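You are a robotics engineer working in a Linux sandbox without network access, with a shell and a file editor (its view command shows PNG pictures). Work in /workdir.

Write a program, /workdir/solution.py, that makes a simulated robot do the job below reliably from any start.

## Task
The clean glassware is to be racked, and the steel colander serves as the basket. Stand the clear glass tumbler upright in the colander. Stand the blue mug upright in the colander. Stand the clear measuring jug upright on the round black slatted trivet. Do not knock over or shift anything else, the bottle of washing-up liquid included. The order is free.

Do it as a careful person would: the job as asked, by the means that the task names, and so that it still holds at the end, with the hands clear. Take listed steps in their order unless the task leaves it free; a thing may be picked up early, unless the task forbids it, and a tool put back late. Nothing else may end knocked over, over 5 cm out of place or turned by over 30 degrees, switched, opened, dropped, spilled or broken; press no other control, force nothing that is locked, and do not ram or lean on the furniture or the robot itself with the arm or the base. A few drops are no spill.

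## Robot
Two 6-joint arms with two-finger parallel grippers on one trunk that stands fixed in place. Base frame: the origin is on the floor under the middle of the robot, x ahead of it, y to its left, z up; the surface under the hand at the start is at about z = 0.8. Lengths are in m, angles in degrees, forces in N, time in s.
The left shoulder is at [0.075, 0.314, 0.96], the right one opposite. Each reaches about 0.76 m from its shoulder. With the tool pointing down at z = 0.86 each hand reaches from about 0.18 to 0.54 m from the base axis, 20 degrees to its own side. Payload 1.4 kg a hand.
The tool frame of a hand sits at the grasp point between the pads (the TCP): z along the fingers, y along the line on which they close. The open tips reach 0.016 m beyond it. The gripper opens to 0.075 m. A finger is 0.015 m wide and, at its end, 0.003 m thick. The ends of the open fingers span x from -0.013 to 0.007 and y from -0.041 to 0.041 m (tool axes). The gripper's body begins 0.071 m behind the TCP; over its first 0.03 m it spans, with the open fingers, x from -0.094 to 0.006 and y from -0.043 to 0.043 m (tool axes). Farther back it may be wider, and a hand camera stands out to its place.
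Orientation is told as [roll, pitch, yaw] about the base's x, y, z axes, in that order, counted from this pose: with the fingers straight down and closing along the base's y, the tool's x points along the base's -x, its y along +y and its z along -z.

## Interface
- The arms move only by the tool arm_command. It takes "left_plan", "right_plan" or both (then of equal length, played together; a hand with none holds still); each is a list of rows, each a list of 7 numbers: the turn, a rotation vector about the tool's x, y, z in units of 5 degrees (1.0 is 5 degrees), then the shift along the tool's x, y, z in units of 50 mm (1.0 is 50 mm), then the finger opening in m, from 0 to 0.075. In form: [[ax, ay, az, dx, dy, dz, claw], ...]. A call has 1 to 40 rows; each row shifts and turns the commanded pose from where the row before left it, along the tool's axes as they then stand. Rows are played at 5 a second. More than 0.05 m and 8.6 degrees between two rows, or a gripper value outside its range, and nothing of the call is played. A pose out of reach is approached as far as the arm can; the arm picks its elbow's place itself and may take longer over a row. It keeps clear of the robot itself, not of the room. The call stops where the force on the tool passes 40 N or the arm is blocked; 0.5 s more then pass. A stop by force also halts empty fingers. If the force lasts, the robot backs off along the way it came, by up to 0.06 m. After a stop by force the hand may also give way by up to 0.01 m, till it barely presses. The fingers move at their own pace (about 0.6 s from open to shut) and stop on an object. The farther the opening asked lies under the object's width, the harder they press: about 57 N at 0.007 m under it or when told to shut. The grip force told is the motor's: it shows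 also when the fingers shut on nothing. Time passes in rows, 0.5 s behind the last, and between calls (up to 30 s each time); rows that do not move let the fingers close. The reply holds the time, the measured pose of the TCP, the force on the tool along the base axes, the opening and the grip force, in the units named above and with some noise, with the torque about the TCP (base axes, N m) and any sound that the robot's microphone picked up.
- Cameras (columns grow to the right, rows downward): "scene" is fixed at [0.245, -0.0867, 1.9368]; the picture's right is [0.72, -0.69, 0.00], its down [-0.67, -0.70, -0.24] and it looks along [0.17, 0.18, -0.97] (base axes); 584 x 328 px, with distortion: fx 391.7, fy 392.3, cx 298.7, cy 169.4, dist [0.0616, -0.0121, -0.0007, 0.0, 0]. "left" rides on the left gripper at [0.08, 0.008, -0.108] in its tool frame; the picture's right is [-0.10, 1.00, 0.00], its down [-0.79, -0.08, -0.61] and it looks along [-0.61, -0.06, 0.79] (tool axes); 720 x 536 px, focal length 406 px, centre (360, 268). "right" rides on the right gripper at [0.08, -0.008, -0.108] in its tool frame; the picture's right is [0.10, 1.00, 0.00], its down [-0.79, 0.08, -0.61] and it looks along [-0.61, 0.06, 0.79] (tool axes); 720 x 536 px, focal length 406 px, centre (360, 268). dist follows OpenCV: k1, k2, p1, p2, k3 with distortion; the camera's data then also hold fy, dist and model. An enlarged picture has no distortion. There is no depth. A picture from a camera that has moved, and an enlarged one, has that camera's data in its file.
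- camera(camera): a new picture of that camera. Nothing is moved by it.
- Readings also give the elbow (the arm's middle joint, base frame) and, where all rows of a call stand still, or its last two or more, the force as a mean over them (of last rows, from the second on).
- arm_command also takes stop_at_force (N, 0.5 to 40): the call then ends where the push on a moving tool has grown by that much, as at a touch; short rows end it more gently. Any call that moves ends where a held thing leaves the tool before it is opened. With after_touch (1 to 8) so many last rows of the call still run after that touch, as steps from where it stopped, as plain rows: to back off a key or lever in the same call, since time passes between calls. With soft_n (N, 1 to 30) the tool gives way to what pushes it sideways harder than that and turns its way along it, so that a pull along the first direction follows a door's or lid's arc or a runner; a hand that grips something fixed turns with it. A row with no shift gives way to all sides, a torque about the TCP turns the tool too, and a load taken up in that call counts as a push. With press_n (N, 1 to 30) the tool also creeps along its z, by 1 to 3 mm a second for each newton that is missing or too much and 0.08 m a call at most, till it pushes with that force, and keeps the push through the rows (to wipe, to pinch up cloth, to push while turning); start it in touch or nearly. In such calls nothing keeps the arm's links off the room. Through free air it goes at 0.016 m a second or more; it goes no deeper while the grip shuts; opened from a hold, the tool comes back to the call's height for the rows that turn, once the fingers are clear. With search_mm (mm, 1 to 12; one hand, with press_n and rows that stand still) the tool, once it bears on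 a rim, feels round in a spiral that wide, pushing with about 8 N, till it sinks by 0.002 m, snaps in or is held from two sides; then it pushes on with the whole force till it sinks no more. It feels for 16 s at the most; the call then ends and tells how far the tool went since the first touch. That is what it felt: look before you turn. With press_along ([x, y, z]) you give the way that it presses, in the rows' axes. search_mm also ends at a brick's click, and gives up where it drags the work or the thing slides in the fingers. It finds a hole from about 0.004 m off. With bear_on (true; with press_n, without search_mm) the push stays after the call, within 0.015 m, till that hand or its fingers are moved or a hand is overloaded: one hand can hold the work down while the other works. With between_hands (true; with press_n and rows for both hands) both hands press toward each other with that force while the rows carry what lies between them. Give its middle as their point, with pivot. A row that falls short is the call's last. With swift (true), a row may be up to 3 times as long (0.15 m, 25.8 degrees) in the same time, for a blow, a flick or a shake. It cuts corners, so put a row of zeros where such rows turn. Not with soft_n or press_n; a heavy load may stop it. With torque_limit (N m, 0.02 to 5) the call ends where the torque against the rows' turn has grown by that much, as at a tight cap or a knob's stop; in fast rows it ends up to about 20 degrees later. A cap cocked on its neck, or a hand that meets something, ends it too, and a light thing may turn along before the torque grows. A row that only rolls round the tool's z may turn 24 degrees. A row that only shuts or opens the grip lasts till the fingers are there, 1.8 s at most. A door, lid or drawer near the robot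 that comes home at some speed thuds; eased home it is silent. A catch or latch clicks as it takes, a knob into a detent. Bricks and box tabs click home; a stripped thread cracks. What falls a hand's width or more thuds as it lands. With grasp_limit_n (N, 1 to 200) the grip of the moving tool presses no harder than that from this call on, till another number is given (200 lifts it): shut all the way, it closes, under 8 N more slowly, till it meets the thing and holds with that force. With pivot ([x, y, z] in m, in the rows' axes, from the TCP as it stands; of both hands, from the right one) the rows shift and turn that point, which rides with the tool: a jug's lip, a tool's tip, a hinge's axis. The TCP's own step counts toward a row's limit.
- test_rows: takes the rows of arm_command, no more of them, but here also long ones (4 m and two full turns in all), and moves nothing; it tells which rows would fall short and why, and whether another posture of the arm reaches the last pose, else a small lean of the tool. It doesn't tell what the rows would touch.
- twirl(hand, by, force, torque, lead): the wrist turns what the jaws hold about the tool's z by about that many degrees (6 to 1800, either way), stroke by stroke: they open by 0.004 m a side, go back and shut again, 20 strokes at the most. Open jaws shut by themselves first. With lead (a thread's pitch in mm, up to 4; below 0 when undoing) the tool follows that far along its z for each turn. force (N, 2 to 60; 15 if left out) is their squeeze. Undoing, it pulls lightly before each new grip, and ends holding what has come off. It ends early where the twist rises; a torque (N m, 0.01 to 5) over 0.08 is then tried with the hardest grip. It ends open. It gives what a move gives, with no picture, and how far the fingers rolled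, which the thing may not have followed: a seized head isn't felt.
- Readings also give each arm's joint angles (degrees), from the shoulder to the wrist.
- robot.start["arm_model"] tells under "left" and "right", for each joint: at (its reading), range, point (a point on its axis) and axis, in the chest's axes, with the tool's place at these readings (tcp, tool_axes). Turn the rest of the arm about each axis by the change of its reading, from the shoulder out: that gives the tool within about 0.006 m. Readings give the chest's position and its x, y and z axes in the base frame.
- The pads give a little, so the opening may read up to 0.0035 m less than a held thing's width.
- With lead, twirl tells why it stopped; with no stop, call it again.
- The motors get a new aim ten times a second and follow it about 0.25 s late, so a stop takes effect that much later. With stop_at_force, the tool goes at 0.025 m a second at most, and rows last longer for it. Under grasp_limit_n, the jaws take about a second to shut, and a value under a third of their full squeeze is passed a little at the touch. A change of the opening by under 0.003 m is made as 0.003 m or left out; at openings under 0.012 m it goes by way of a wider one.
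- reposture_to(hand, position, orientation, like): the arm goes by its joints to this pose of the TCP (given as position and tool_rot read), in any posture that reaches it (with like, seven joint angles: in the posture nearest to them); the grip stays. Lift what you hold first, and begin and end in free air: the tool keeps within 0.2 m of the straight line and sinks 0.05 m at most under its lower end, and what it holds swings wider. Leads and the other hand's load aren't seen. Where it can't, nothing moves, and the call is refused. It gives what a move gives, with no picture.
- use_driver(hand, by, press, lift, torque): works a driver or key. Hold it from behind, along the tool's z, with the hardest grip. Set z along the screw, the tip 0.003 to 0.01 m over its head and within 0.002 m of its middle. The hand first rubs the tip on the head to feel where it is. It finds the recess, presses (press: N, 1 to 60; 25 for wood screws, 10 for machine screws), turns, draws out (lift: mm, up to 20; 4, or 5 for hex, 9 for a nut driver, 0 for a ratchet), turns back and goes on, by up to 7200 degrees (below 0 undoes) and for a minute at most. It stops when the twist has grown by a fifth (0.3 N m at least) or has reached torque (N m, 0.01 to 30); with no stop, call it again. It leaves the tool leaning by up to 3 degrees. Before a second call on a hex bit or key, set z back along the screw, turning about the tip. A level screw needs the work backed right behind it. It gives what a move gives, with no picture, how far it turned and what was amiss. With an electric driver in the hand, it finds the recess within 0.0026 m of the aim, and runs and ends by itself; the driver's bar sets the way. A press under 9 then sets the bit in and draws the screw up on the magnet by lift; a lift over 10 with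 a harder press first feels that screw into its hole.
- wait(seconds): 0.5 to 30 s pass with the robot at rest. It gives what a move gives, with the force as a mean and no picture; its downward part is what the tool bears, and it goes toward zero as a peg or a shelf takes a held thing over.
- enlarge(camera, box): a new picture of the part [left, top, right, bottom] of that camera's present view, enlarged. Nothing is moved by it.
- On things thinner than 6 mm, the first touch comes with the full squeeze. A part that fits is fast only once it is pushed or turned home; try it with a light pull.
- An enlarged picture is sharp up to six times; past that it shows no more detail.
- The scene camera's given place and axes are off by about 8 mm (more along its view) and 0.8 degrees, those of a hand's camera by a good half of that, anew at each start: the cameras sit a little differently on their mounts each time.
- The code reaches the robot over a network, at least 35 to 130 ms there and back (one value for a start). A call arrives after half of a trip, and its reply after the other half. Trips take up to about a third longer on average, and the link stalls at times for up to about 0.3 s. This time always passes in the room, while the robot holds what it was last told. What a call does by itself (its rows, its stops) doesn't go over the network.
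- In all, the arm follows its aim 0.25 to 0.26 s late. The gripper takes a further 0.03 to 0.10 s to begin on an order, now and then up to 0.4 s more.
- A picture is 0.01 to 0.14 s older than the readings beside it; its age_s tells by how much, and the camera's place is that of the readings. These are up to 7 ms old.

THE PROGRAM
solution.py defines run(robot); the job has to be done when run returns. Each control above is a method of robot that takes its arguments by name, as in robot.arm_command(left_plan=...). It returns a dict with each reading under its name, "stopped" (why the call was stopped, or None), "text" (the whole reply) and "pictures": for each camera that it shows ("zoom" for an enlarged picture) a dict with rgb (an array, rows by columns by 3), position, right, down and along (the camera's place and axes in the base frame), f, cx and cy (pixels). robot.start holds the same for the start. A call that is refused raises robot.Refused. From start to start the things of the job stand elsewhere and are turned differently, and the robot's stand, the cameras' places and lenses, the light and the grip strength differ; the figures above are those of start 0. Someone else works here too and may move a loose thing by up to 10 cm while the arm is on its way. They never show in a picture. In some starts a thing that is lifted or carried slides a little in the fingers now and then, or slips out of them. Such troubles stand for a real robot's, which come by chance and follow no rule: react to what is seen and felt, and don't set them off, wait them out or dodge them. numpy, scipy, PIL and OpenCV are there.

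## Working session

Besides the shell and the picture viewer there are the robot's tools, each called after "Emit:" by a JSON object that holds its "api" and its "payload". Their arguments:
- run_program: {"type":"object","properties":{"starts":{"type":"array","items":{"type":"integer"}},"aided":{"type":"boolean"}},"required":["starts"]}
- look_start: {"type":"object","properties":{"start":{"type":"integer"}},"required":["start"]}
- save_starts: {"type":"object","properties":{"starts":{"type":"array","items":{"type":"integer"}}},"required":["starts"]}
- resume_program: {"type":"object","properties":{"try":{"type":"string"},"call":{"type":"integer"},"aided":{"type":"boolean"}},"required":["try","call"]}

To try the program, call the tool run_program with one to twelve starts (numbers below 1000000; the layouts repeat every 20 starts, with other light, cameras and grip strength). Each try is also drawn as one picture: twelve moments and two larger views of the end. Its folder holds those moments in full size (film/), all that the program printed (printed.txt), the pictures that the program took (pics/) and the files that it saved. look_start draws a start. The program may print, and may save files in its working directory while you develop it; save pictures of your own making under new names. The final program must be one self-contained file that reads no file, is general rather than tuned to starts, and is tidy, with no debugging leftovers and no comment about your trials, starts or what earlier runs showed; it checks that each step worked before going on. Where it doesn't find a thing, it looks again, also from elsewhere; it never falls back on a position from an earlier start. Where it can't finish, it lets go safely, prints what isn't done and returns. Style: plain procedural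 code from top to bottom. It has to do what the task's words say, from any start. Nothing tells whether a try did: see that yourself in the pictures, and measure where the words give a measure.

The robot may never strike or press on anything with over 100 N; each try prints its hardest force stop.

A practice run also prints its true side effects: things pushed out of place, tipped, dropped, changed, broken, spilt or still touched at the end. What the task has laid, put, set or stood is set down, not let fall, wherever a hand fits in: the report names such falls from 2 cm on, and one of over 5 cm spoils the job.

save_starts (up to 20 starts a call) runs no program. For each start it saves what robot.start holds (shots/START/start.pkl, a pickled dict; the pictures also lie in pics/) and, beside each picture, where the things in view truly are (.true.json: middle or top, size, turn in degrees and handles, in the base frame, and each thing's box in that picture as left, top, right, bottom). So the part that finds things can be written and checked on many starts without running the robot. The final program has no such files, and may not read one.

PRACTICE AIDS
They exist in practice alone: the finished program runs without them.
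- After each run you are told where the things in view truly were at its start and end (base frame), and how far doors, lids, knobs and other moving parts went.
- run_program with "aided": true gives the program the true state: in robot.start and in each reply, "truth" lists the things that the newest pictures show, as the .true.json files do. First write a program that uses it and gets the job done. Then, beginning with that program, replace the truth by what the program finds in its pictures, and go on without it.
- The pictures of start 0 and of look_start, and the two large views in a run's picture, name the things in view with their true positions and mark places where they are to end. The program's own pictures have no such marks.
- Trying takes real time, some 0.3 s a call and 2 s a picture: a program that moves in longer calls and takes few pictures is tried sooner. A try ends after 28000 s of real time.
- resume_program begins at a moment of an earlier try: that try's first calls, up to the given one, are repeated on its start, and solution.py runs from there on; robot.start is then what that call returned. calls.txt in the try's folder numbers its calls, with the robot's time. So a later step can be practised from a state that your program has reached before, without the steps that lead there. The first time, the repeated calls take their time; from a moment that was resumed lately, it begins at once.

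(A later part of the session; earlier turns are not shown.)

```bash
cd /workdir && ./build.sh && wc -l solution.py && cat src/a_head.py src/b_see.py
```

```text
1259 solution.py
"""Stand the measuring jug on the trivet, and the mug and the tumbler in the colander.

Things are found by matching their known outlines to the edges in a picture: first in the
scene camera, then from close by in a hand camera. A thing's place is the middle of its rim.
Lengths are in metres and angles in degrees.
"""
from functools import partial
from itertools import product

import cv2
import numpy as np
from scipy.spatial.transform import Rotation

UP = np.array([0.0, 0.0, 1.0])
COUNTER = 0.8

# The things: radius of the rim, height, and radius with the handles. The cup of peas and the stove are only
# to be kept clear of; the stove's front, with its knobs, counts as the side of a very wide round thing.
RADIUS = {"colander": 0.117, "trivet": 0.09, "mug": 0.038, "jug": 0.059, "tumbler": 0.039, "peas": 0.047, "stove": 5}
HEIGHT = {"colander": 0.125, "trivet": 0.018, "mug": 0.095, "jug": 0.145, "tumbler": 0.092, "peas": 0.075,
          "stove": 0.078}
GIRTH = {"colander": 0.15, "trivet": 0.09, "mug": 0.077, "jug": 0.101, "tumbler": 0.04, "peas": 0.047, "stove": 5.02}
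FOOT_RADIUS = {"mug": 0.0365, "jug": 0.05, "tumbler": 0.035}
# Points on the mug's handle, from the middle of its rim.
MUG_HANDLE = np.array([[0.05, 0, -0.012], [0.057, 0, -0.012], [0.066, 0, -0.025],
                       [0.07, 0, -0.025], [0.072, 0, -0.045]])
# Points along one of the colander's two handles, likewise.
COLANDER_HANDLE = np.array([[115, -33, -4], [126, -31, -4], [137, -28, -4], [147, -19, -4], [147, -6, -4],
                            [147, 6, -4], [147, 19, -4], [137, 28, -4], [126, 31, -4], [115, 33, -4]]) / 1000
# The colander's inside: its depth, and its radius at some heights from the rim.
COLANDER_DEPTH = 0.103
BOWL = (-COLANDER_DEPTH, -0.05, 0.0), (0.055, 0.095, 0.108)
# How well its outline must match for a thing to count as found, and as seen again from close by.
LEAST_SCORE = {"colander": 0.55, "trivet": 0.55, "peas": 0.55, "mug": 0.7, "jug": 0.42, "tumbler": 0.48}
LEAST_CLOSE_SCORE = {"colander": 0.55, "mug": 0.62, "jug": 0.39, "tumbler": 0.4}
# The same for a thing that has fallen over, and for one that only a hand's camera finds.
LEAST_FALLEN_SCORE, LEAST_SEARCH_SCORE = 0.42, 0.68
# Where each thing belongs, with which other one, and about how high over the counter its foot stands there.
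HOME = {"jug": "trivet", "mug": "colander", "tumbler": "colander"}
PARTNER = {"mug": "tumbler", "tumbler": "mug"}
RAISED = {"jug": 0.018, "mug": 0.022, "tumbler": 0.052}

# The arms: foot of the first joint, link lengths, and the tool's axes with the fingers down.
MOUNT = {"left": np.array([0.06, 0.3, 0.96]), "right": np.array([0.06, -0.3, 0.96])}
TRUNK_FRONT, TRUNK_TOP = 0.195, 0.885
SHOULDER, UPPER_ARM, FOREARM, WRIST = 0.02, 0.264, 0.2522, 0.074
FOREARM_BEND, WRIST_TO_TCP = 13.75, np.array([0.044, 0.0, 0.1663])
LEANS = np.array(sorted(np.arange(-50, 90, 0.5), key=abs))
FINGERS_DOWN = np.diag([-1.0, 1.0, -1.0])
# A finger is a flat wedge with one edge along the tool's z: its angle, and its point if it were sharp.
WEDGE, WEDGE_POINT = 45, np.array([0.007, 0.0, 0.028])
FINGERTIP = np.array([0.007, 0.0, 0.016])
# A finger's edges as the hand's camera sees them: two ends each, in tool axes, y counted from its pad.
FINGER_EDGES = np.array([[[7.3, 24.8, -54.7], [7.3, 6.8, -11.3]], [[7.3, 6.8, -11.3], [7.3, 2.9, 13.3]],
                         [[-12.5, 0, 6.3], [-47.5, 1.9, -35.7]]]) / 1000
# The ways in which that camera may sit off its given place.
MISMOUNTS = np.array(list(product(np.linspace(-0.015, 0.015, 25), repeat=3)))
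# Balls (tool x, y, z, radius) that stand for the fingers, the gripper's body, the wrist and the camera.
HAND_BALLS = np.array([[0, 0.022, 0.008, 0.008], [0, -0.022, 0.008, 0.008],
                       [-0.012, 0.03, -0.025, 0.016], [-0.012, -0.03, -0.025, 0.016],
                       [-0.012, 0.03, -0.06, 0.021], [-0.012, -0.03, -0.06, 0.021],
                       [-0.075, 0.03, -0.065, 0.021], [-0.075, -0.03, -0.065, 0.021],
                       [-0.044, 0, -0.115, 0.032], [-0.044, 0, -0.17, 0.045],
                       [0.04, 0, -0.117, 0.012], [0.085, 0, -0.116, 0.02]])

TRAVEL_HEIGHT = 1.07
# The heavy jug is carried just so high over the counter or the trivet, of which the arm sags by a fifth.
JUG_LIFT = 0.052
# The fingers go into a vessel till they are this wide at its rim.
PINCH_SPAN = {"jug": 0.055, "mug": 0.046, "tumbler": 0.048}
# Squeeze in N: gentle on a vessel itself, and all there is on the jug's handle, where the weight has leverage.
SQUEEZE = {"jug": 22, "mug": 14, "tumbler": 14}
HANDLE_SQUEEZE = 200
# The opening with which the fingers come to each part and leave it, and those that go with a hold on it.
OPENINGS = {"wall": (0.04, 0.032), "handle": (0.065, 0.06), "body": (0.075, 0.075)}
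WIDTHS = {"wall": (0.002, 0.017), "handle": (0.014, 0.03), "body": (0.055, 0.077)}
UPRIGHT = 12
TRIES = 9


class Setback(Exception):
    """A step did not work as planned."""


# ---------------------------------------------------------------- geometry

def unit(angle):
    return np.array([np.cos(np.radians(angle)), np.sin(np.radians(angle)), 0.0])


def bearing(vector):
    return np.degrees(np.arctan2(vector[1], vector[0]))


def wrap(angle):
    return (angle + 180) % 360 - 180


def at_height(point, z):
    return np.array([point[0], point[1], z])


def apart(a, b):
    """Level distance between points."""
    return np.linalg.norm((a - b)[..., :2], axis=-1)


def turn(vector):
    return Rotation.from_rotvec(vector, degrees=True).as_matrix()


def slant(axis):
    return np.degrees(np.arccos(np.clip(axis[2], -1, 1)))


def tipped_to(axis):
    """The shortest turn from straight up to the axis."""
    return turn(slant(axis) * unit(bearing(axis) + 90))


def frame_of(thing):
    """A thing's own axes: z out of its mouth, x toward its handle."""
    return tipped_to(thing["axis"]) @ turn(thing["yaw"] * UP)


def thing_at(place, frame):
    return {"place": place, "axis": frame[:, 2], "yaw": bearing(tipped_to(frame[:, 2]).T @ frame[:, 0])}


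def middle(name, thing):
    return thing["place"] - HEIGHT[name] / 2 * thing["axis"]


def top(name, thing):
    return thing["place"][2] + RADIUS[name] * np.hypot(*thing["axis"][:2])


def beside(places, name, thing):
    """How far places lie outside a thing, as seen from above."""
    girth = GIRTH[name] if slant(thing["axis"]) < 45 else max(GIRTH[name], 0.65 * HEIGHT[name])
    if name == "colander":
        off_handles = abs((places - thing["place"]) @ unit(thing["yaw"] + 90))
        girth = np.interp(off_handles, (0.045, 0.08), (girth, RADIUS[name]))
    return apart(places, middle(name, thing)) - girth


def swung(thing, rotation, pivot):
    """A thing turned about a point."""
    return {**thing, **thing_at(pivot + rotation @ (thing["place"] - pivot), rotation @ frame_of(thing))}


def upended(name, thing):
    """A vessel with its mouth where its foot was."""
    return swung(thing, turn(180 * frame_of(thing)[:, 0]), middle(name, thing))


def tool_axes(angles):
    return Rotation.from_euler("xyz", angles, degrees=True).as_matrix() @ FINGERS_DOWN


def facing(heading, tilt):
    """Tool axes with the fingers swung out from straight down toward the heading."""
    return tool_axes([0, -tilt, heading])


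# ---------------------------------------------------------------- pictures

def project(view, points):
    """Pixel places of points in a picture without distortion."""
    ray = (points - view["position"]) @ np.array([view["right"], view["down"], view["along"]]).T
    return view["f"] * ray[..., :2] / np.maximum(ray[..., 2:], 0.01) + [view["cx"], view["cy"]]


def with_edges(picture):
    """Add each pixel's edge direction (angle doubled), scaled so that faint edges count too."""
    image = cv2.GaussianBlur(np.sqrt(picture["rgb"].astype(np.float32) + 4), (0, 0), 0.8)
    gx, gy = cv2.Sobel(image, -1, 1, 0), cv2.Sobel(image, -1, 0, 1)
    strength = np.sqrt((gx * gx + gy * gy).sum(2) + 1e-6)
    level = cv2.GaussianBlur(strength, (0, 0), 3) + 1.5 * np.median(strength)
    edges = np.dstack([(gy * gy - gx * gx).sum(2), -2 * (gx * gy).sum(2)])
    return dict(picture, edges=edges / (strength * level)[..., None])


def changes(view, earlier):
    """A picture with only those edges that aren't among its camera's earlier ones, all about as strong."""
    now, before = view["edges"], cv2.GaussianBlur(earlier, (0, 0), 0.7)
    strength = np.linalg.norm(now, axis=2, keepdims=True) + 1e-6
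    old = (now * before).sum(2, keepdims=True) / strength ** 2
    return dict(view, edges=1.15 * now / np.maximum(strength, 0.75) * np.clip(1.25 - 1.5 * old, 0, 1), blurred={})


def stitch(tiles, size):
    """Join enlarged parts of one camera's view; the first tile is the top left one."""
    whole = dict(tiles[0], rgb=np.zeros((size[1], size[0], 3), np.uint8),
                 edges=np.zeros((size[1], size[0], 2), np.float32))
    for tile in tiles:
        scale = whole["f"] / tile["f"]
        shift = [whole[key] - 0.5 - scale * (tile[key] - 0.5) for key in ("cx", "cy")]
        for key in ("rgb", "edges"):
            cv2.warpAffine(tile[key], np.column_stack([scale * np.eye(2), shift]), size, whole[key],
                           borderMode=cv2.BORDER_TRANSPARENT)
    return whole


def ring(radius, z=0.0, count=48, span=180):
    return np.array([radius * unit(a) + z * UP for a in np.linspace(-span, span, count + 1)])


def strokes_of(lines):
    return np.concatenate([np.stack([line[:-1], line[1:]], 1) for line in lines])


def outline(name, eye=None):
    """A thing's edges as short strokes in its own axes: its rings, and more if the eye's place is given."""
    radius, foot = RADIUS[name], 0.004 - HEIGHT[name]
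    lines = [ring(radius)]
    if name == "colander":
        lines += [ring(0.1105, 0, 20)]
    elif name == "trivet":
        lines += [ring(0.081, 0, 30)]
    elif name in ("jug", "tumbler"):
        lines += [ring(FOOT_RADIUS[name], foot, 22)]
    if eye is not None and name in FOOT_RADIUS and np.hypot(*eye[:2]) > max(1.3 * radius, 0.5 * abs(eye[2])):
        half = np.degrees(np.arccos(radius / np.hypot(*eye[:2])))
        for flank in (unit(bearing(eye) - half), unit(bearing(eye) + half)):
            lines += [np.linspace(radius * flank, FOOT_RADIUS[name] * flank + foot * UP, 15) + 0.0004 * flank]
        if name == "mug":  # it hides the far half of an end that faces away
            to_eye = turn(bearing(eye) * UP).T
            lines += [ring(FOOT_RADIUS[name], foot, 14, half) @ to_eye]
            if eye[2] < 0:
                lines[0] = ring(radius, 0, 24, half) @ to_eye
            if eye[2] < -HEIGHT[name]:
                lines[-1] = ring(0.033, -HEIGHT[name], 38)
    if eye is not None and name == "tumbler":
        lines += [0.932 * line for line in lines]
    if eye is not None and name == "jug":
        lines[0] = ring(radius, 0, 40, 135)
        for side in (-1, 1):
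            spout = np.linspace([-0.0417, side * 0.0417, 0], [-0.0695, side * 0.008, 0], 8)
            strap = np.linspace([0.06, side * 0.0108, -0.012], [0.088, side * 0.0108, -0.012], 9)
            bar = np.linspace([0.096, side * 0.0105, -0.025], [0.093, side * 0.0095, -0.1], 7)
            lines += [spout, strap, bar]
    return strokes_of(lines)


def colander_handles():
    return strokes_of([COLANDER_HANDLE, COLANDER_HANDLE * [-1, 1, 1]])


def finger_outline(width):
    """The edges of both fingers as short strokes in the tool's axes."""
    edges = np.concatenate([(FINGER_EDGES + [0, width / 2, 0]) * [1, side, 1] for side in (1, -1)])
    return strokes_of([np.linspace(a, b, int(np.linalg.norm(a - b) / 0.003)) for a, b in edges])


def outline_from(view, name, thing):
    return outline(name, frame_of(thing).T @ (view["position"] - thing["place"]))


def softened(view, place, length):
    """The picture's edges, blurred by the given length at that place."""
    pixels = max(round(4 * length * view["f"] / np.linalg.norm(place - view["position"])) / 4, 0.5)
    blurred = view.setdefault("blurred", {})
    if pixels not in blurred:
        blurred[pixels] = cv2.GaussianBlur(view["edges"], (0, 0), pixels)
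    return blurred[pixels]


def support(view, edges, strokes, places, axes=np.eye(3)):
    """How well the edges run along an outline, for each of many poses of it."""
    lens = np.array([view["right"], view["down"], view["along"]])
    offsets = ((places - view["position"]) @ lens.T).astype(np.float32)[..., None]
    ends = [(lens @ axes @ strokes[:, end].T).astype(np.float32) + offsets for end in (0, 1)]
    first, last = [view["f"] * ray[:, :2] / np.maximum(ray[:, 2:], 0.01) for ray in ends]
    centre, (dx, dy) = (first + last - 1) / 2, (last - first).swapaxes(0, 1)
    seen = cv2.remap(edges, centre[:, 0] + view["cx"], centre[:, 1] + view["cy"], cv2.INTER_LINEAR)
    along = seen[..., 0] * (dx * dx - dy * dy) + seen[..., 1] * 2 * dx * dy
    return (along / (dx * dx + dy * dy + 1e-9)).mean(1)


def likely_poses(view, strokes, guess, spread, count, step=0.004):
    """The best separate matches of an outline on a grid that spreads out from a guess."""
    axes = [m + step * np.arange(-int(s / step), int(s / step) + 1) for m, s in zip(guess["place"], spread)]
    places = np.stack(np.meshgrid(*axes), -1).reshape(-1, 3)
    edges, frame = softened(view, guess["place"], step / 2), frame_of(guess)
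    scores = np.concatenate([support(view, edges, strokes, places[i:i + 500], frame)
                             for i in range(0, len(places), 500)])
    best = []
    for _ in range(count):
        best.append(dict(guess, place=places[scores.argmax()], score=scores.max()))
        scores[apart(places, best[-1]["place"]) < 0.015] = -np.inf
    return best


def refine(view, name, strokes, thing, rise, lean):
    """Fit an outline closely; rise and lean say how free its height and its tilt are. Only the jug's shows a turn."""
    chance, frame = np.random.default_rng(0), frame_of(thing)
    mean = np.array([*thing["place"], 0, 0, 0])
    variance = np.diag(np.square([0.003, 0.003, rise, lean, lean, 3 if name == "jug" else 0]))
    for blur in (0.002, 0.0012, 0.0008, 0.0005):
        edges = softened(view, thing["place"], blur)
        for _ in range(4):
            poses = chance.multivariate_normal(mean, variance, 300, check_valid="ignore")
            scores = support(view, edges, strokes, poses[:, :3], frame @ turn(poses[:, 3:]))
            best = poses[np.argsort(-scores)[:40]]
            variance = (best - mean).T @ (best - mean) / len(best)
            mean = best.mean(0)
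    return dict(thing_at(mean[:3], frame @ turn(mean[3:])), score=scores.max())


def best_of(fits, count):
    return sorted(fits, key=lambda fit: -fit["score"])[:count]


def match(view, name, guesses, spread, lean):
    """The best fit of a thing within the spread about any of the guesses."""
    rough, rise = [], min(spread[2], 0.003)
    for guess in guesses:
        rough += likely_poses(view, outline_from(view, name, guess), guess, spread, 3)
    fits = [refine(view, name, outline_from(view, name, pose), pose, rise, lean) for pose in best_of(rough, 3)]
    return best_of(fits, 1)[0]


def colours(view, points):
    """The colours at rows of points, with the picture's colour cast taken out."""
    sample = view["rgb"][::8, ::8].reshape(-1, 3) + 6.0
    cast = np.median(sample / sample.mean(1, keepdims=True), 0)
    pixels = (project(view, points) - 0.5).astype(np.float32)
    return np.moveaxis((cv2.remap(view["rgb"], pixels, None, cv2.INTER_LINEAR) + 6.0) / cast, -1, 0)


def is_blue(view, points):
    red, green, blue = colours(view, points)
    return (blue > 1.2 * red) & (blue > 1.22 * green)
```

```bash
cd /workdir && cat src/c_arm.py src/d_find.py
```

```text
# ---------------------------------------------------------------- moving an arm

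def outward(arm, place):
    return bearing(place - MOUNT[arm["hand"]])


def wrist_angles(arm, place, axes):
    """How far the fingers are swung inward, swung aside and rolled at a pose."""
    base = outward(arm, place - axes @ WRIST_TO_TCP)
    return Rotation.from_matrix(turn(-base * UP) @ axes @ FINGERS_DOWN).as_euler("YXZ", degrees=True)


def joints(arm, place, axes):
    """The elbow's bend and the wrist's nod, for one orientation or several at one place."""
    wrist, along = place - axes @ WRIST_TO_TCP - MOUNT[arm["hand"]], axes[..., 2]
    radius = np.hypot(wrist[..., 0], wrist[..., 1])
    pitch = np.arctan2((along * wrist)[..., :2].sum(-1) / radius, along[..., 2]) % (2 * np.pi)
    ahead, high = radius - SHOULDER - WRIST * np.sin(pitch), wrist[..., 2] - WRIST * np.cos(pitch)
    stretch = (ahead ** 2 + high ** 2 - UPPER_ARM ** 2 - FOREARM ** 2) / (2 * UPPER_ARM * FOREARM)
    elbow = np.arccos(np.clip(stretch, -1, 1))
    shoulder = np.arctan2(ahead, high) - np.arctan2(FOREARM * np.sin(elbow), UPPER_ARM + FOREARM * np.cos(elbow))
    return np.degrees([elbow, pitch - shoulder - elbow])


def lean_into_reach(arm, place, angles):
    """The least swing of the fingers, outward or inward, that brings a place into reach, and the tool's axes then."""
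    axes = Rotation.from_euler("YXZ", angles - LEANS[:, None] * [1, 0, 0], degrees=True).as_matrix() @ FINGERS_DOWN
    aside = np.degrees(np.arcsin(np.clip(axes[0, 1] @ WRIST_TO_TCP / apart(place, MOUNT[arm["hand"]]), -1, 1)))
    axes = turn((outward(arm, place) - aside) * UP) @ axes
    elbow, nod = joints(arm, place, axes)
    camera_room = np.linalg.norm(place + axes @ HAND_BALLS[-1, :3] - MOUNT[arm["hand"]], axis=1)
    good = np.flatnonzero((elbow > 18) & (elbow < 159) & (abs(nod - FOREARM_BEND) < 85) & (camera_room > 0.1))
    if not len(good) or abs(angles[1]) > 84 or abs(angles[2]) > 116:
        return np.inf, None
    return abs(LEANS[good[0]]), axes[good[0]]


def in_reach(arm, pose):
    return lean_into_reach(arm, pose[0], wrist_angles(arm, *pose))[0] < 5


def clearance(pose, obstacles):
    """How near the hand comes to the counter, to the robot's trunk or to any of the things."""
    balls = pose[0] + HAND_BALLS[:, :3] @ pose[1].T
    gaps = np.minimum(balls[:, 2] - COUNTER, np.maximum(balls[:, 0] - TRUNK_FRONT, balls[:, 2] - TRUNK_TOP))
    for name, thing in obstacles.items():
        aside, above = beside(balls, name, thing), balls[:, 2] - top(name, thing)
        if name == "colander":
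            aside = np.maximum(aside, np.interp(above, *BOWL) - apart(balls, thing["place"]))
        gaps = np.minimum(gaps, np.maximum(aside, above))
    return (gaps - HAND_BALLS[:, 3]).min()


def awkwardness(arm, pose, obstacles):
    """A cost for a hand pose that is twisted, hard to reach, close to other things, or has missed its grip before."""
    angles = wrist_angles(arm, *pose)
    twist = max(abs(angles[2]), 1.4 * abs(angles[1]))
    lean = lean_into_reach(arm, pose[0], angles)[0]
    misses = sum(np.linalg.norm(pose[0] - miss) < 0.015 for miss in arm["misses"])
    crowding = max(0, 0.025 - clearance(pose, obstacles))
    return twist + 10 * max(0, twist - 100) + 8 * lean + 4000 * crowding + 50 * misses


def take_readings(arm, reply):
    hand = arm["hand"]
    arm["place"] = np.array(reply[hand + "_position"])
    arm["axes"] = tool_axes(reply[hand + "_tool_rot"])
    arm["width"] = reply[hand + "_width"]


def new_arm(robot, hand):
    """An arm's state. The skew turns true directions into those that its motors tell."""
    arm = {"hand": hand, "opening": 0.075, "skew": np.eye(3), "held": None, "misses": []}
    arm["mount_scores"] = -400 * np.square(MISMOUNTS).sum(1)
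    take_readings(arm, robot.start)
    arm["aim"] = arm["place"], arm["axes"]
    return arm


def true_axes(arm):
    return arm["skew"].T @ arm["axes"]


def polar(arm, place):
    """A place as bearing, distance and height from the arm's foot."""
    return np.array([outward(arm, place), apart(place, MOUNT[arm["hand"]]), place[2]])


def rows_to(arm, place, axes, step):
    """Rows that take the arm's aim straight to a near pose; more of them where the elbow would whip."""
    start, frame = arm["aim"]
    spin = Rotation.from_matrix(frame.T @ axes).as_rotvec(degrees=True)
    bend = abs(joints(arm, place, axes) - joints(arm, start, frame))[0]
    count = int(max(np.linalg.norm(place - start) / 0.049, np.linalg.norm(spin) / 8.5, bend / (250 * step))) + 1
    shifts = [(frame @ turn(spin * i / count)).T @ (place - start) / count for i in range(count)]
    arm["aim"] = place, axes
    return [(spin / count / 5).tolist() + (shift / 0.05).tolist() + [arm["opening"]] for shift in shifts]


def go(robot, arm, way, step=0.04, opening=None, **options):
    """Move through the poses of the way, at most one step a row, leaning where the reach asks for it."""
    if opening is not None:
        arm["opening"] = opening
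    hand, planned, rows = arm["hand"], dict(arm), []
    for goal, frame in way:
        start, angles = planned["aim"][0], wrist_angles(arm, *planned["aim"])
        spin = wrist_angles(arm, goal, arm["skew"] @ frame) - angles
        length = max(np.linalg.norm(goal - start), 0.005 * np.linalg.norm(spin))
        for part in np.linspace(0, 1, int(length / step) + 2)[1:]:
            out, distance, height = (1 - part) * polar(arm, start) + part * polar(arm, goal)
            place = at_height(MOUNT[arm["hand"]] + distance * unit(out), height)
            axes = lean_into_reach(arm, place, angles + part * spin)[1]
            if axes is None:
                raise Setback("the way is out of reach")
            rows += rows_to(planned, place, axes, step)
    rows.append([0, 0, 0, 0, 0, 0, arm["opening"]])
    for i in range(0, len(rows), 40):
        reply = robot.arm_command(**{hand + "_plan": rows[i:i + 40]}, **options)
        take_readings(arm, reply)
        if reply["stopped"] or "out of reach" in reply["text"]:
            arm["aim"] = arm["place"], arm["axes"]
            if not reply["stopped"]:  # as after a stop, the next rows are to count from where the hand is
                robot.reposture_to(hand=hand, position=reply[hand + "_position"],
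                                   orientation=reply[hand + "_tool_rot"], like=reply[hand + "_joint angles"])
            raise Setback(reply["stopped"] or "the arm fell short")
    arm["aim"] = planned["aim"]


def made_up(arm, pose, most):
    """A pose that was just aimed at, overshot by as much as the soft arm lags behind it."""
    place, axes = pose
    lag = arm["skew"].T @ arm["aim"][1] @ true_axes(arm).T
    return place + np.clip(place - arm["place"], -most, most), lag @ axes


def travel(robot, arm, pose, step=0.04, opening=None):
    """Go up, across above everything on the counter, and down to a pose."""
    way = [(at_height(pose[0], TRAVEL_HEIGHT), pose[1]), pose]
    if arm["place"][2] < TRAVEL_HEIGHT - 0.03:
        way.insert(0, (at_height(arm["place"], TRAVEL_HEIGHT - 0.02), true_axes(arm)))
    go(robot, arm, way, step, opening)


def park(robot, arm):
    """Take the hand to its own side, clear of the counter and of the scene camera's view."""
    heading = 70 if arm["hand"] == "left" else -70
    place = at_height(MOUNT[arm["hand"]] + 0.27 * unit(heading), TRAVEL_HEIGHT)
    if np.linalg.norm(arm["place"] - place) > 0.03:
        travel(robot, arm, (place, facing(heading, 15)))


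# ---------------------------------------------------------------- finding the things

def enlarged(robot, box):
    return with_edges(robot.enlarge(camera="scene", box=[int(edge) for edge in box])["pictures"]["zoom"])


def calibrated(arm, picture):
    """A hand camera's picture, with the camera put where the fingers in this and earlier ones show it to sit."""
    view, axes = with_edges(picture), arm["axes"]
    if not arm["held"]:
        edges, strokes = softened(view, arm["place"], 0.0005), finger_outline(arm["width"])
        arm["mount_scores"] += support(view, edges, strokes, arm["place"] - MISMOUNTS @ axes.T, axes)
    return dict(view, position=view["position"] + axes @ MISMOUNTS[arm["mount_scores"].argmax()])


def hand_view(robot, arm):
    return calibrated(arm, robot.camera(camera=arm["hand"])["pictures"][arm["hand"]])


def view_from_above(robot, arm, place):
    out, distance, _ = polar(arm, place)
    hand = at_height(place - np.clip(distance - 0.43, 0.1, 0.17) * unit(out), 1.025)
    travel(robot, arm, (hand, facing(out, 20)), opening=0.075)
    return hand_view(robot, arm)


def is_home(name, things):
    """Whether a vessel is at its trivet or colander, upright or not."""
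    if name not in things or HOME[name] not in things:
        return False
    return apart(middle(name, things[name]), things[HOME[name]]["place"]) < (0.04 if name == "jug" else 0.09)


def has_room(name, thing, things):
    """Whether a thing is in reach and clear of the others, but for those that belong with it."""
    place = middle(name, thing)
    if min(apart(place, mount) for mount in MOUNT.values()) > (0.88 if name in ("jug", "trivet") else 0.7):
        return False
    return all(apart(place, middle(other, things[other])) > RADIUS[other] + 0.02
               for other in things if name not in (other, HOME.get(other)) and other != HOME.get(name))


def could_be(view, name, thing, things):
    """Tell a thing from other round ones by where it is and by its colours: only food is green or yellow."""
    if not has_room(name, thing, things):
        return False
    centre = thing["place"] if slant(thing["axis"]) < 45 else middle(name, thing)
    red, green, blue = colours(view, centre + [ring(RADIUS[name] * part) for part in np.linspace(0.15, 0.85, 6)])
    if name == "peas":
        return np.mean((green > 1.15 * red) & (green > 1.3 * blue)) > 0.2
    if np.mean((green > 0.75 * red) & (green > 1.6 * blue)) > 0.2:
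        return False
    around = centre + [ring(radius) for radius in np.arange(0.036, 0.073, 0.003)]
    return name != "mug" or is_blue(view, around).mean() > 0.035


def is_lookalike(first, name, thing):
    """Whether a match rests on something else, which the first survey showed at that place already."""
    if not first or name in first["things"] and apart(thing["place"], first["things"][name]["place"]) < 0.02:
        return False
    edges = softened(first, thing["place"], 0.0005)
    return support(first, edges, outline(name), thing["place"][None])[0] > 0.65 * thing["score"]


def with_handle(view, name, thing, rise, lean):
    """Add the way that the handle points."""
    yaws = np.arange(-180.0, 180, 3)
    frames = tipped_to(thing["axis"]) @ turn(yaws[:, None] * UP)
    if name == "mug":
        blue = is_blue(view, thing["place"] + MUG_HANDLE @ frames.swapaxes(1, 2)).sum(1)
        eye = (view["position"] - thing["place"]) / np.linalg.norm(view["position"] - thing["place"])
        blue = blue * (0.5 + abs(frames[:, :, 1] @ eye))  # blue counts more where the body isn't behind it
        return dict(thing, yaw=yaws[sum(np.roll(blue, k) for k in range(-2, 3)).argmax()])
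    if name == "colander":
        scores = support(view, softened(view, thing["place"], 0.002), colander_handles(), thing["place"][None], frames)
        return dict(thing, yaw=yaws[scores.argmax()])
    if name == "jug":
        scores = support(view, softened(view, thing["place"], 0.001), outline(name, UP), thing["place"][None], frames)
        thing = dict(thing, yaw=yaws[scores.argmax()])
        return dict(refine(view, name, outline_from(view, name, thing), thing, rise, lean), score=thing["score"])
    return thing


def find_standing(view, name, things, centre, spread, lean):
    """Search a picture for an upright thing, on the counter or where it belongs. Returns the matches, best first."""
    strokes, fits, rise = outline(name), [], min(spread[2], 0.003)
    guess = {"place": at_height(centre, COUNTER + HEIGHT[name]), "axis": UP, "yaw": 0.0}
    for thing in likely_poses(view, strokes, guess, spread, 8):
        home = things.get(HOME.get(name))
        if home and not rise and apart(thing["place"], home["place"]) < RADIUS[HOME[name]]:
            ray = view["position"] - thing["place"]
            thing["place"] = thing["place"] + ray * RAISED[name] / ray[2]
        if could_be(view, name, thing, things):
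            fits.append(refine(view, name, strokes, thing, rise, lean))
    return [with_handle(view, name, fit, rise, lean) for fit in best_of(fits, 8) if fit["score"] > LEAST_SCORE[name]]


def find_fallen(view, name, things, centre, spread, earlier):
    """Search a picture's new edges for a vessel that lies on the counter, or leans or lies in the colander."""
    view, rise = changes(view, earlier), min(spread[2], 0.003)
    for other in things.keys() & HOME.keys() - {name}:
        body = np.vstack([ring(RADIUS[other] + 0.004, z) for z in (0, -HEIGHT[other])]) @ frame_of(things[other]).T
        hull = cv2.convexHull(project(view, things[other]["place"] + body).astype(np.int32))
        cv2.fillConvexPoly(view["edges"], hull, 0)
    # On the counter it lies on its side, or is propped on its handle: tilt, and the handle's side.
    rests = {"tumbler": [(87, 0)], "mug": [(89, -27), (48, -90)], "jug": [(86, -27), (86, -153), (45, -90)]}[name]
    areas = []
    for tip, side in rests:
        height = COUNTER + unit(tip) @ [HEIGHT[name] / 2, FOOT_RADIUS[name], 0]
        areas.append((at_height(centre, height), spread, tip, side))
    if "colander" in things and name != "jug" and not rise:
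        areas += [(things["colander"]["place"] - 0.05 * UP, [0.06, 0.06, 0], tip, 0) for tip in range(10, 111, 10)]
    rough = []
    for (place, extent, tip, side), way in product(areas, range(0, 360, 10)):
        upright = {"place": place + HEIGHT[name] / 2 * UP, "axis": UP, "yaw": way + side}
        guess = swung(upright, turn(tip * unit(way)), place)
        rough += likely_poses(view, outline_from(view, name, guess)[::2], guess, extent, 2, 0.005)
    rough = best_of([thing for thing in best_of(rough, 300) if could_be(view, name, thing, things)], 20)
    rough += [upended(name, thing) for thing in rough[:5] if slant(thing["axis"]) > 75]
    rough += [things[name]] if name in things else []
    fits = [refine(view, name, outline_from(view, name, thing), thing, rise, 4.0) for thing in rough]
    fit = max(fits, key=lambda fit: fit["score"] * (1.25 if slant(fit["axis"]) < UPRIGHT else 1), default=None)
    if not fit or fit["score"] < LEAST_FALLEN_SCORE or slant(fit["axis"]) < UPRIGHT:
        return None
    return with_handle(view, name, fit, 0.0, 2.0) if name == "mug" else fit


def survey(robot, first):
    """All things that the scene camera shows; the first survey is kept, to tell later what has changed."""
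    tiles = [enlarged(robot, [x, y, x + 200, y + 112]) for x in (0, 192, 384) for y in (0, 108, 216)]
    view, things = stitch(tiles, (1752, 984)), {}
    for name in ("colander", "trivet", "peas", "mug", "jug", "tumbler"):
        fits = find_standing(view, name, things, [0.55, 0.1], [0.36, 0.64, 0], 0.0)
        thing = next((fit for fit in fits if not is_lookalike(first, name, fit)), None)
        if thing:
            things[name] = dict(thing, surveyed=thing)
        began = first.get("things", {}).get(name, {"place": np.zeros(3), "score": 1.0})
        if first and name in HOME and (not thing or thing["score"] < 0.75 * began["score"]):
            fallen = find_fallen(view, name, things, [0.47, began["place"][1]], [0.29, 0.4, 0], first["edges"])
            if fallen and (not thing or fallen["score"] > 0.55):
                things[name] = fallen
    if not first:
        first.update(view, things=dict(things))
    return things


def scene_around(robot, place, reach):
    """An enlarged part of the scene camera's view."""
    scene = robot.camera(camera="scene")["pictures"]["scene"]
    half = reach * scene["f"] / np.linalg.norm(place - scene["position"])
    centre = np.clip(project(scene, place), half, np.array(scene["rgb"].shape[1::-1]) - half)
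    return enlarged(robot, [*(centre - half), *(centre + half)])


def find_stove(robot, colander):
    """The stove under its name, if its front edge shows to the left of the colander."""
    guess = {"place": np.array([0.66, colander["place"][1] + 0.33, COUNTER + HEIGHT["stove"]]), "axis": UP, "yaw": 0.0}
    edge = strokes_of([np.linspace([0, -0.08, 0], [0, 0.08, 0], 40)])
    fit = likely_poses(scene_around(robot, guess["place"], 0.25), edge, guess, [0.12, 0.12, 0], 1, 0.002)[0]
    return {"stove": dict(fit, place=fit["place"] + [RADIUS["stove"], 0, 0])} if fit["score"] > 0.6 else {}


def moved_by(robot, name, thing):
    """How far the scene camera now shows a thing from where it was surveyed, if that is clearly more than nothing."""
    if "surveyed" not in thing:
        return np.zeros(3)
    before = thing["surveyed"]
    view = scene_around(robot, before["place"], RADIUS[name] + 0.1)
    stayed, now = (match(view, name, [before], [reach, reach, 0], 0.0) for reach in (0.0, 0.12))
    better = apart(now["place"], stayed["place"]) < 0.02 or now["score"] > 1.3 * stayed["score"]
    moved = better and now["score"] > LEAST_SCORE[name] and apart(now["place"], before["place"]) > 0.008
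    return now["place"] - before["place"] if moved else np.zeros(3)


def sight(view, arm, name, guesses, spread):
    """A thing as a hand camera shows it near one of the guesses, with the arm's skew taken out."""
    skew, hand = arm["skew"], arm["place"]
    seen = match(view, name, [swung(guess, skew, hand) for guess in guesses], spread, 2.0)
    return {**guesses[0], **swung(seen, skew.T, hand)}


def look_at(view, arm, name, thing, level=True, spread=(0.04, 0.04, 0.025), either_way=False):
    """Sight a thing that must be there. If it stands level, learn from it how skew the hand is."""
    guesses = [thing]
    if not level:
        guesses += [swung(thing, turn(frame_of(thing) @ unit(way) * tip), middle(name, thing))
                    for tip, step in ((9, 60), (19, 30)) for way in range(0, 360, step)]
    if either_way and slant(thing["axis"]) > 75:
        guesses += [upended(name, guess) for guess in guesses]
    if name == "jug" and not level:
        guesses += [swung(thing, turn(roll * thing["axis"]), thing["place"]) for roll in (-20, -10, 10, 20)]
    seen = sight(view, arm, name, guesses, spread)
    astray = np.linalg.norm(middle(name, seen) - middle(name, thing)) > 0.11
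    if seen["score"] < LEAST_CLOSE_SCORE[name] or astray or level and slant(arm["skew"] @ seen["axis"]) > 12:
        raise Setback(f"the {name} isn't where it was seen before")
    if level:
        arm["skew"] = tipped_to(arm["skew"] @ seen["axis"])
        seen = dict(swung(seen, tipped_to(seen["axis"]).T, arm["place"]), axis=UP)
    return seen


def find_by_hand(view, arm, name, things, centre):
    """Search a hand camera's picture for a thing that stands on the counter. None if it isn't there."""
    for fit in find_standing(view, name, things, centre, [0.18, 0.18, 0.02], 2.0):
        skew = tipped_to(fit["axis"])
        thing = sight(view, dict(arm, skew=skew), name, [swung(fit, skew.T, arm["place"])], (0.01, 0.01, 0.01))
        level = slant(fit["axis"]) < 10 and slant(thing["axis"]) < 3
        on_counter = abs(thing["place"][2] - COUNTER - HEIGHT[name]) < 0.014
        if thing["score"] > LEAST_SEARCH_SCORE and level and on_counter and has_room(name, thing, things):
            return dict(thing, axis=UP)
    return None


def find_lying_by_hand(view, arm, name, things, centre, earlier):
    """The same for a vessel on its side. An earlier picture of that camera tells which edges are the hand's own."""
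    fit = find_fallen(view, name, things, centre, [0.18, 0.18, 0.003], with_edges(earlier)["edges"])
    if not fit or is_home(name, {**things, name: fit}):
        return None
    thing = sight(view, arm, name, [swung(fit, arm["skew"].T, arm["place"])], (0.01, 0.01, 0.01))
    flat = abs(middle(name, thing)[2] - COUNTER - RADIUS[name]) < 0.018 and abs(slant(thing["axis"]) - 88) < 10
    return thing if flat and thing["score"] > LEAST_SEARCH_SCORE else None


def search_by_hand(robot, arms, name, things, first):
    """Add a thing that the scene camera doesn't show, looking over the counter with the hand cameras."""
    began = first["things"].get(name)
    for arm in arms:
        for distance, heading in ((0.4, 20), (0.4, -8), (0.4, -36), (0.5, 42), (0.6, -25), (0.55, 5)):
            centre = MOUNT[arm["hand"]] + distance * unit(heading if arm["hand"] == "left" else -heading)
            if began and apart(centre, began["place"]) > 0.3:
                continue
            view = view_from_above(robot, arm, centre)
            thing = find_by_hand(view, arm, name, things, centre)
            if began and name in PARTNER and not thing:
                thing = find_lying_by_hand(view, arm, name, things, centre, robot.start["pictures"][arm["hand"]])
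            if thing:
                things[name] = thing
                break
        park(robot, arm)
        if name in things:
            return


def look_into_colander(robot, arm, things):
    """See the colander from close by, and how the vessels in it stand."""
    inside = [name for name in ("mug", "tumbler") if is_home(name, things)]
    before = things["colander"]
    view = view_from_above(robot, arm, before["place"])
    things["colander"] = look_at(view, arm, "colander", before)
    for name in inside:
        expected = dict(things[name], place=things[name]["place"] + things["colander"]["place"] - before["place"])
        things[name] = look_at(view, arm, name, expected, False, (0.017, 0.017, 0.033))
```

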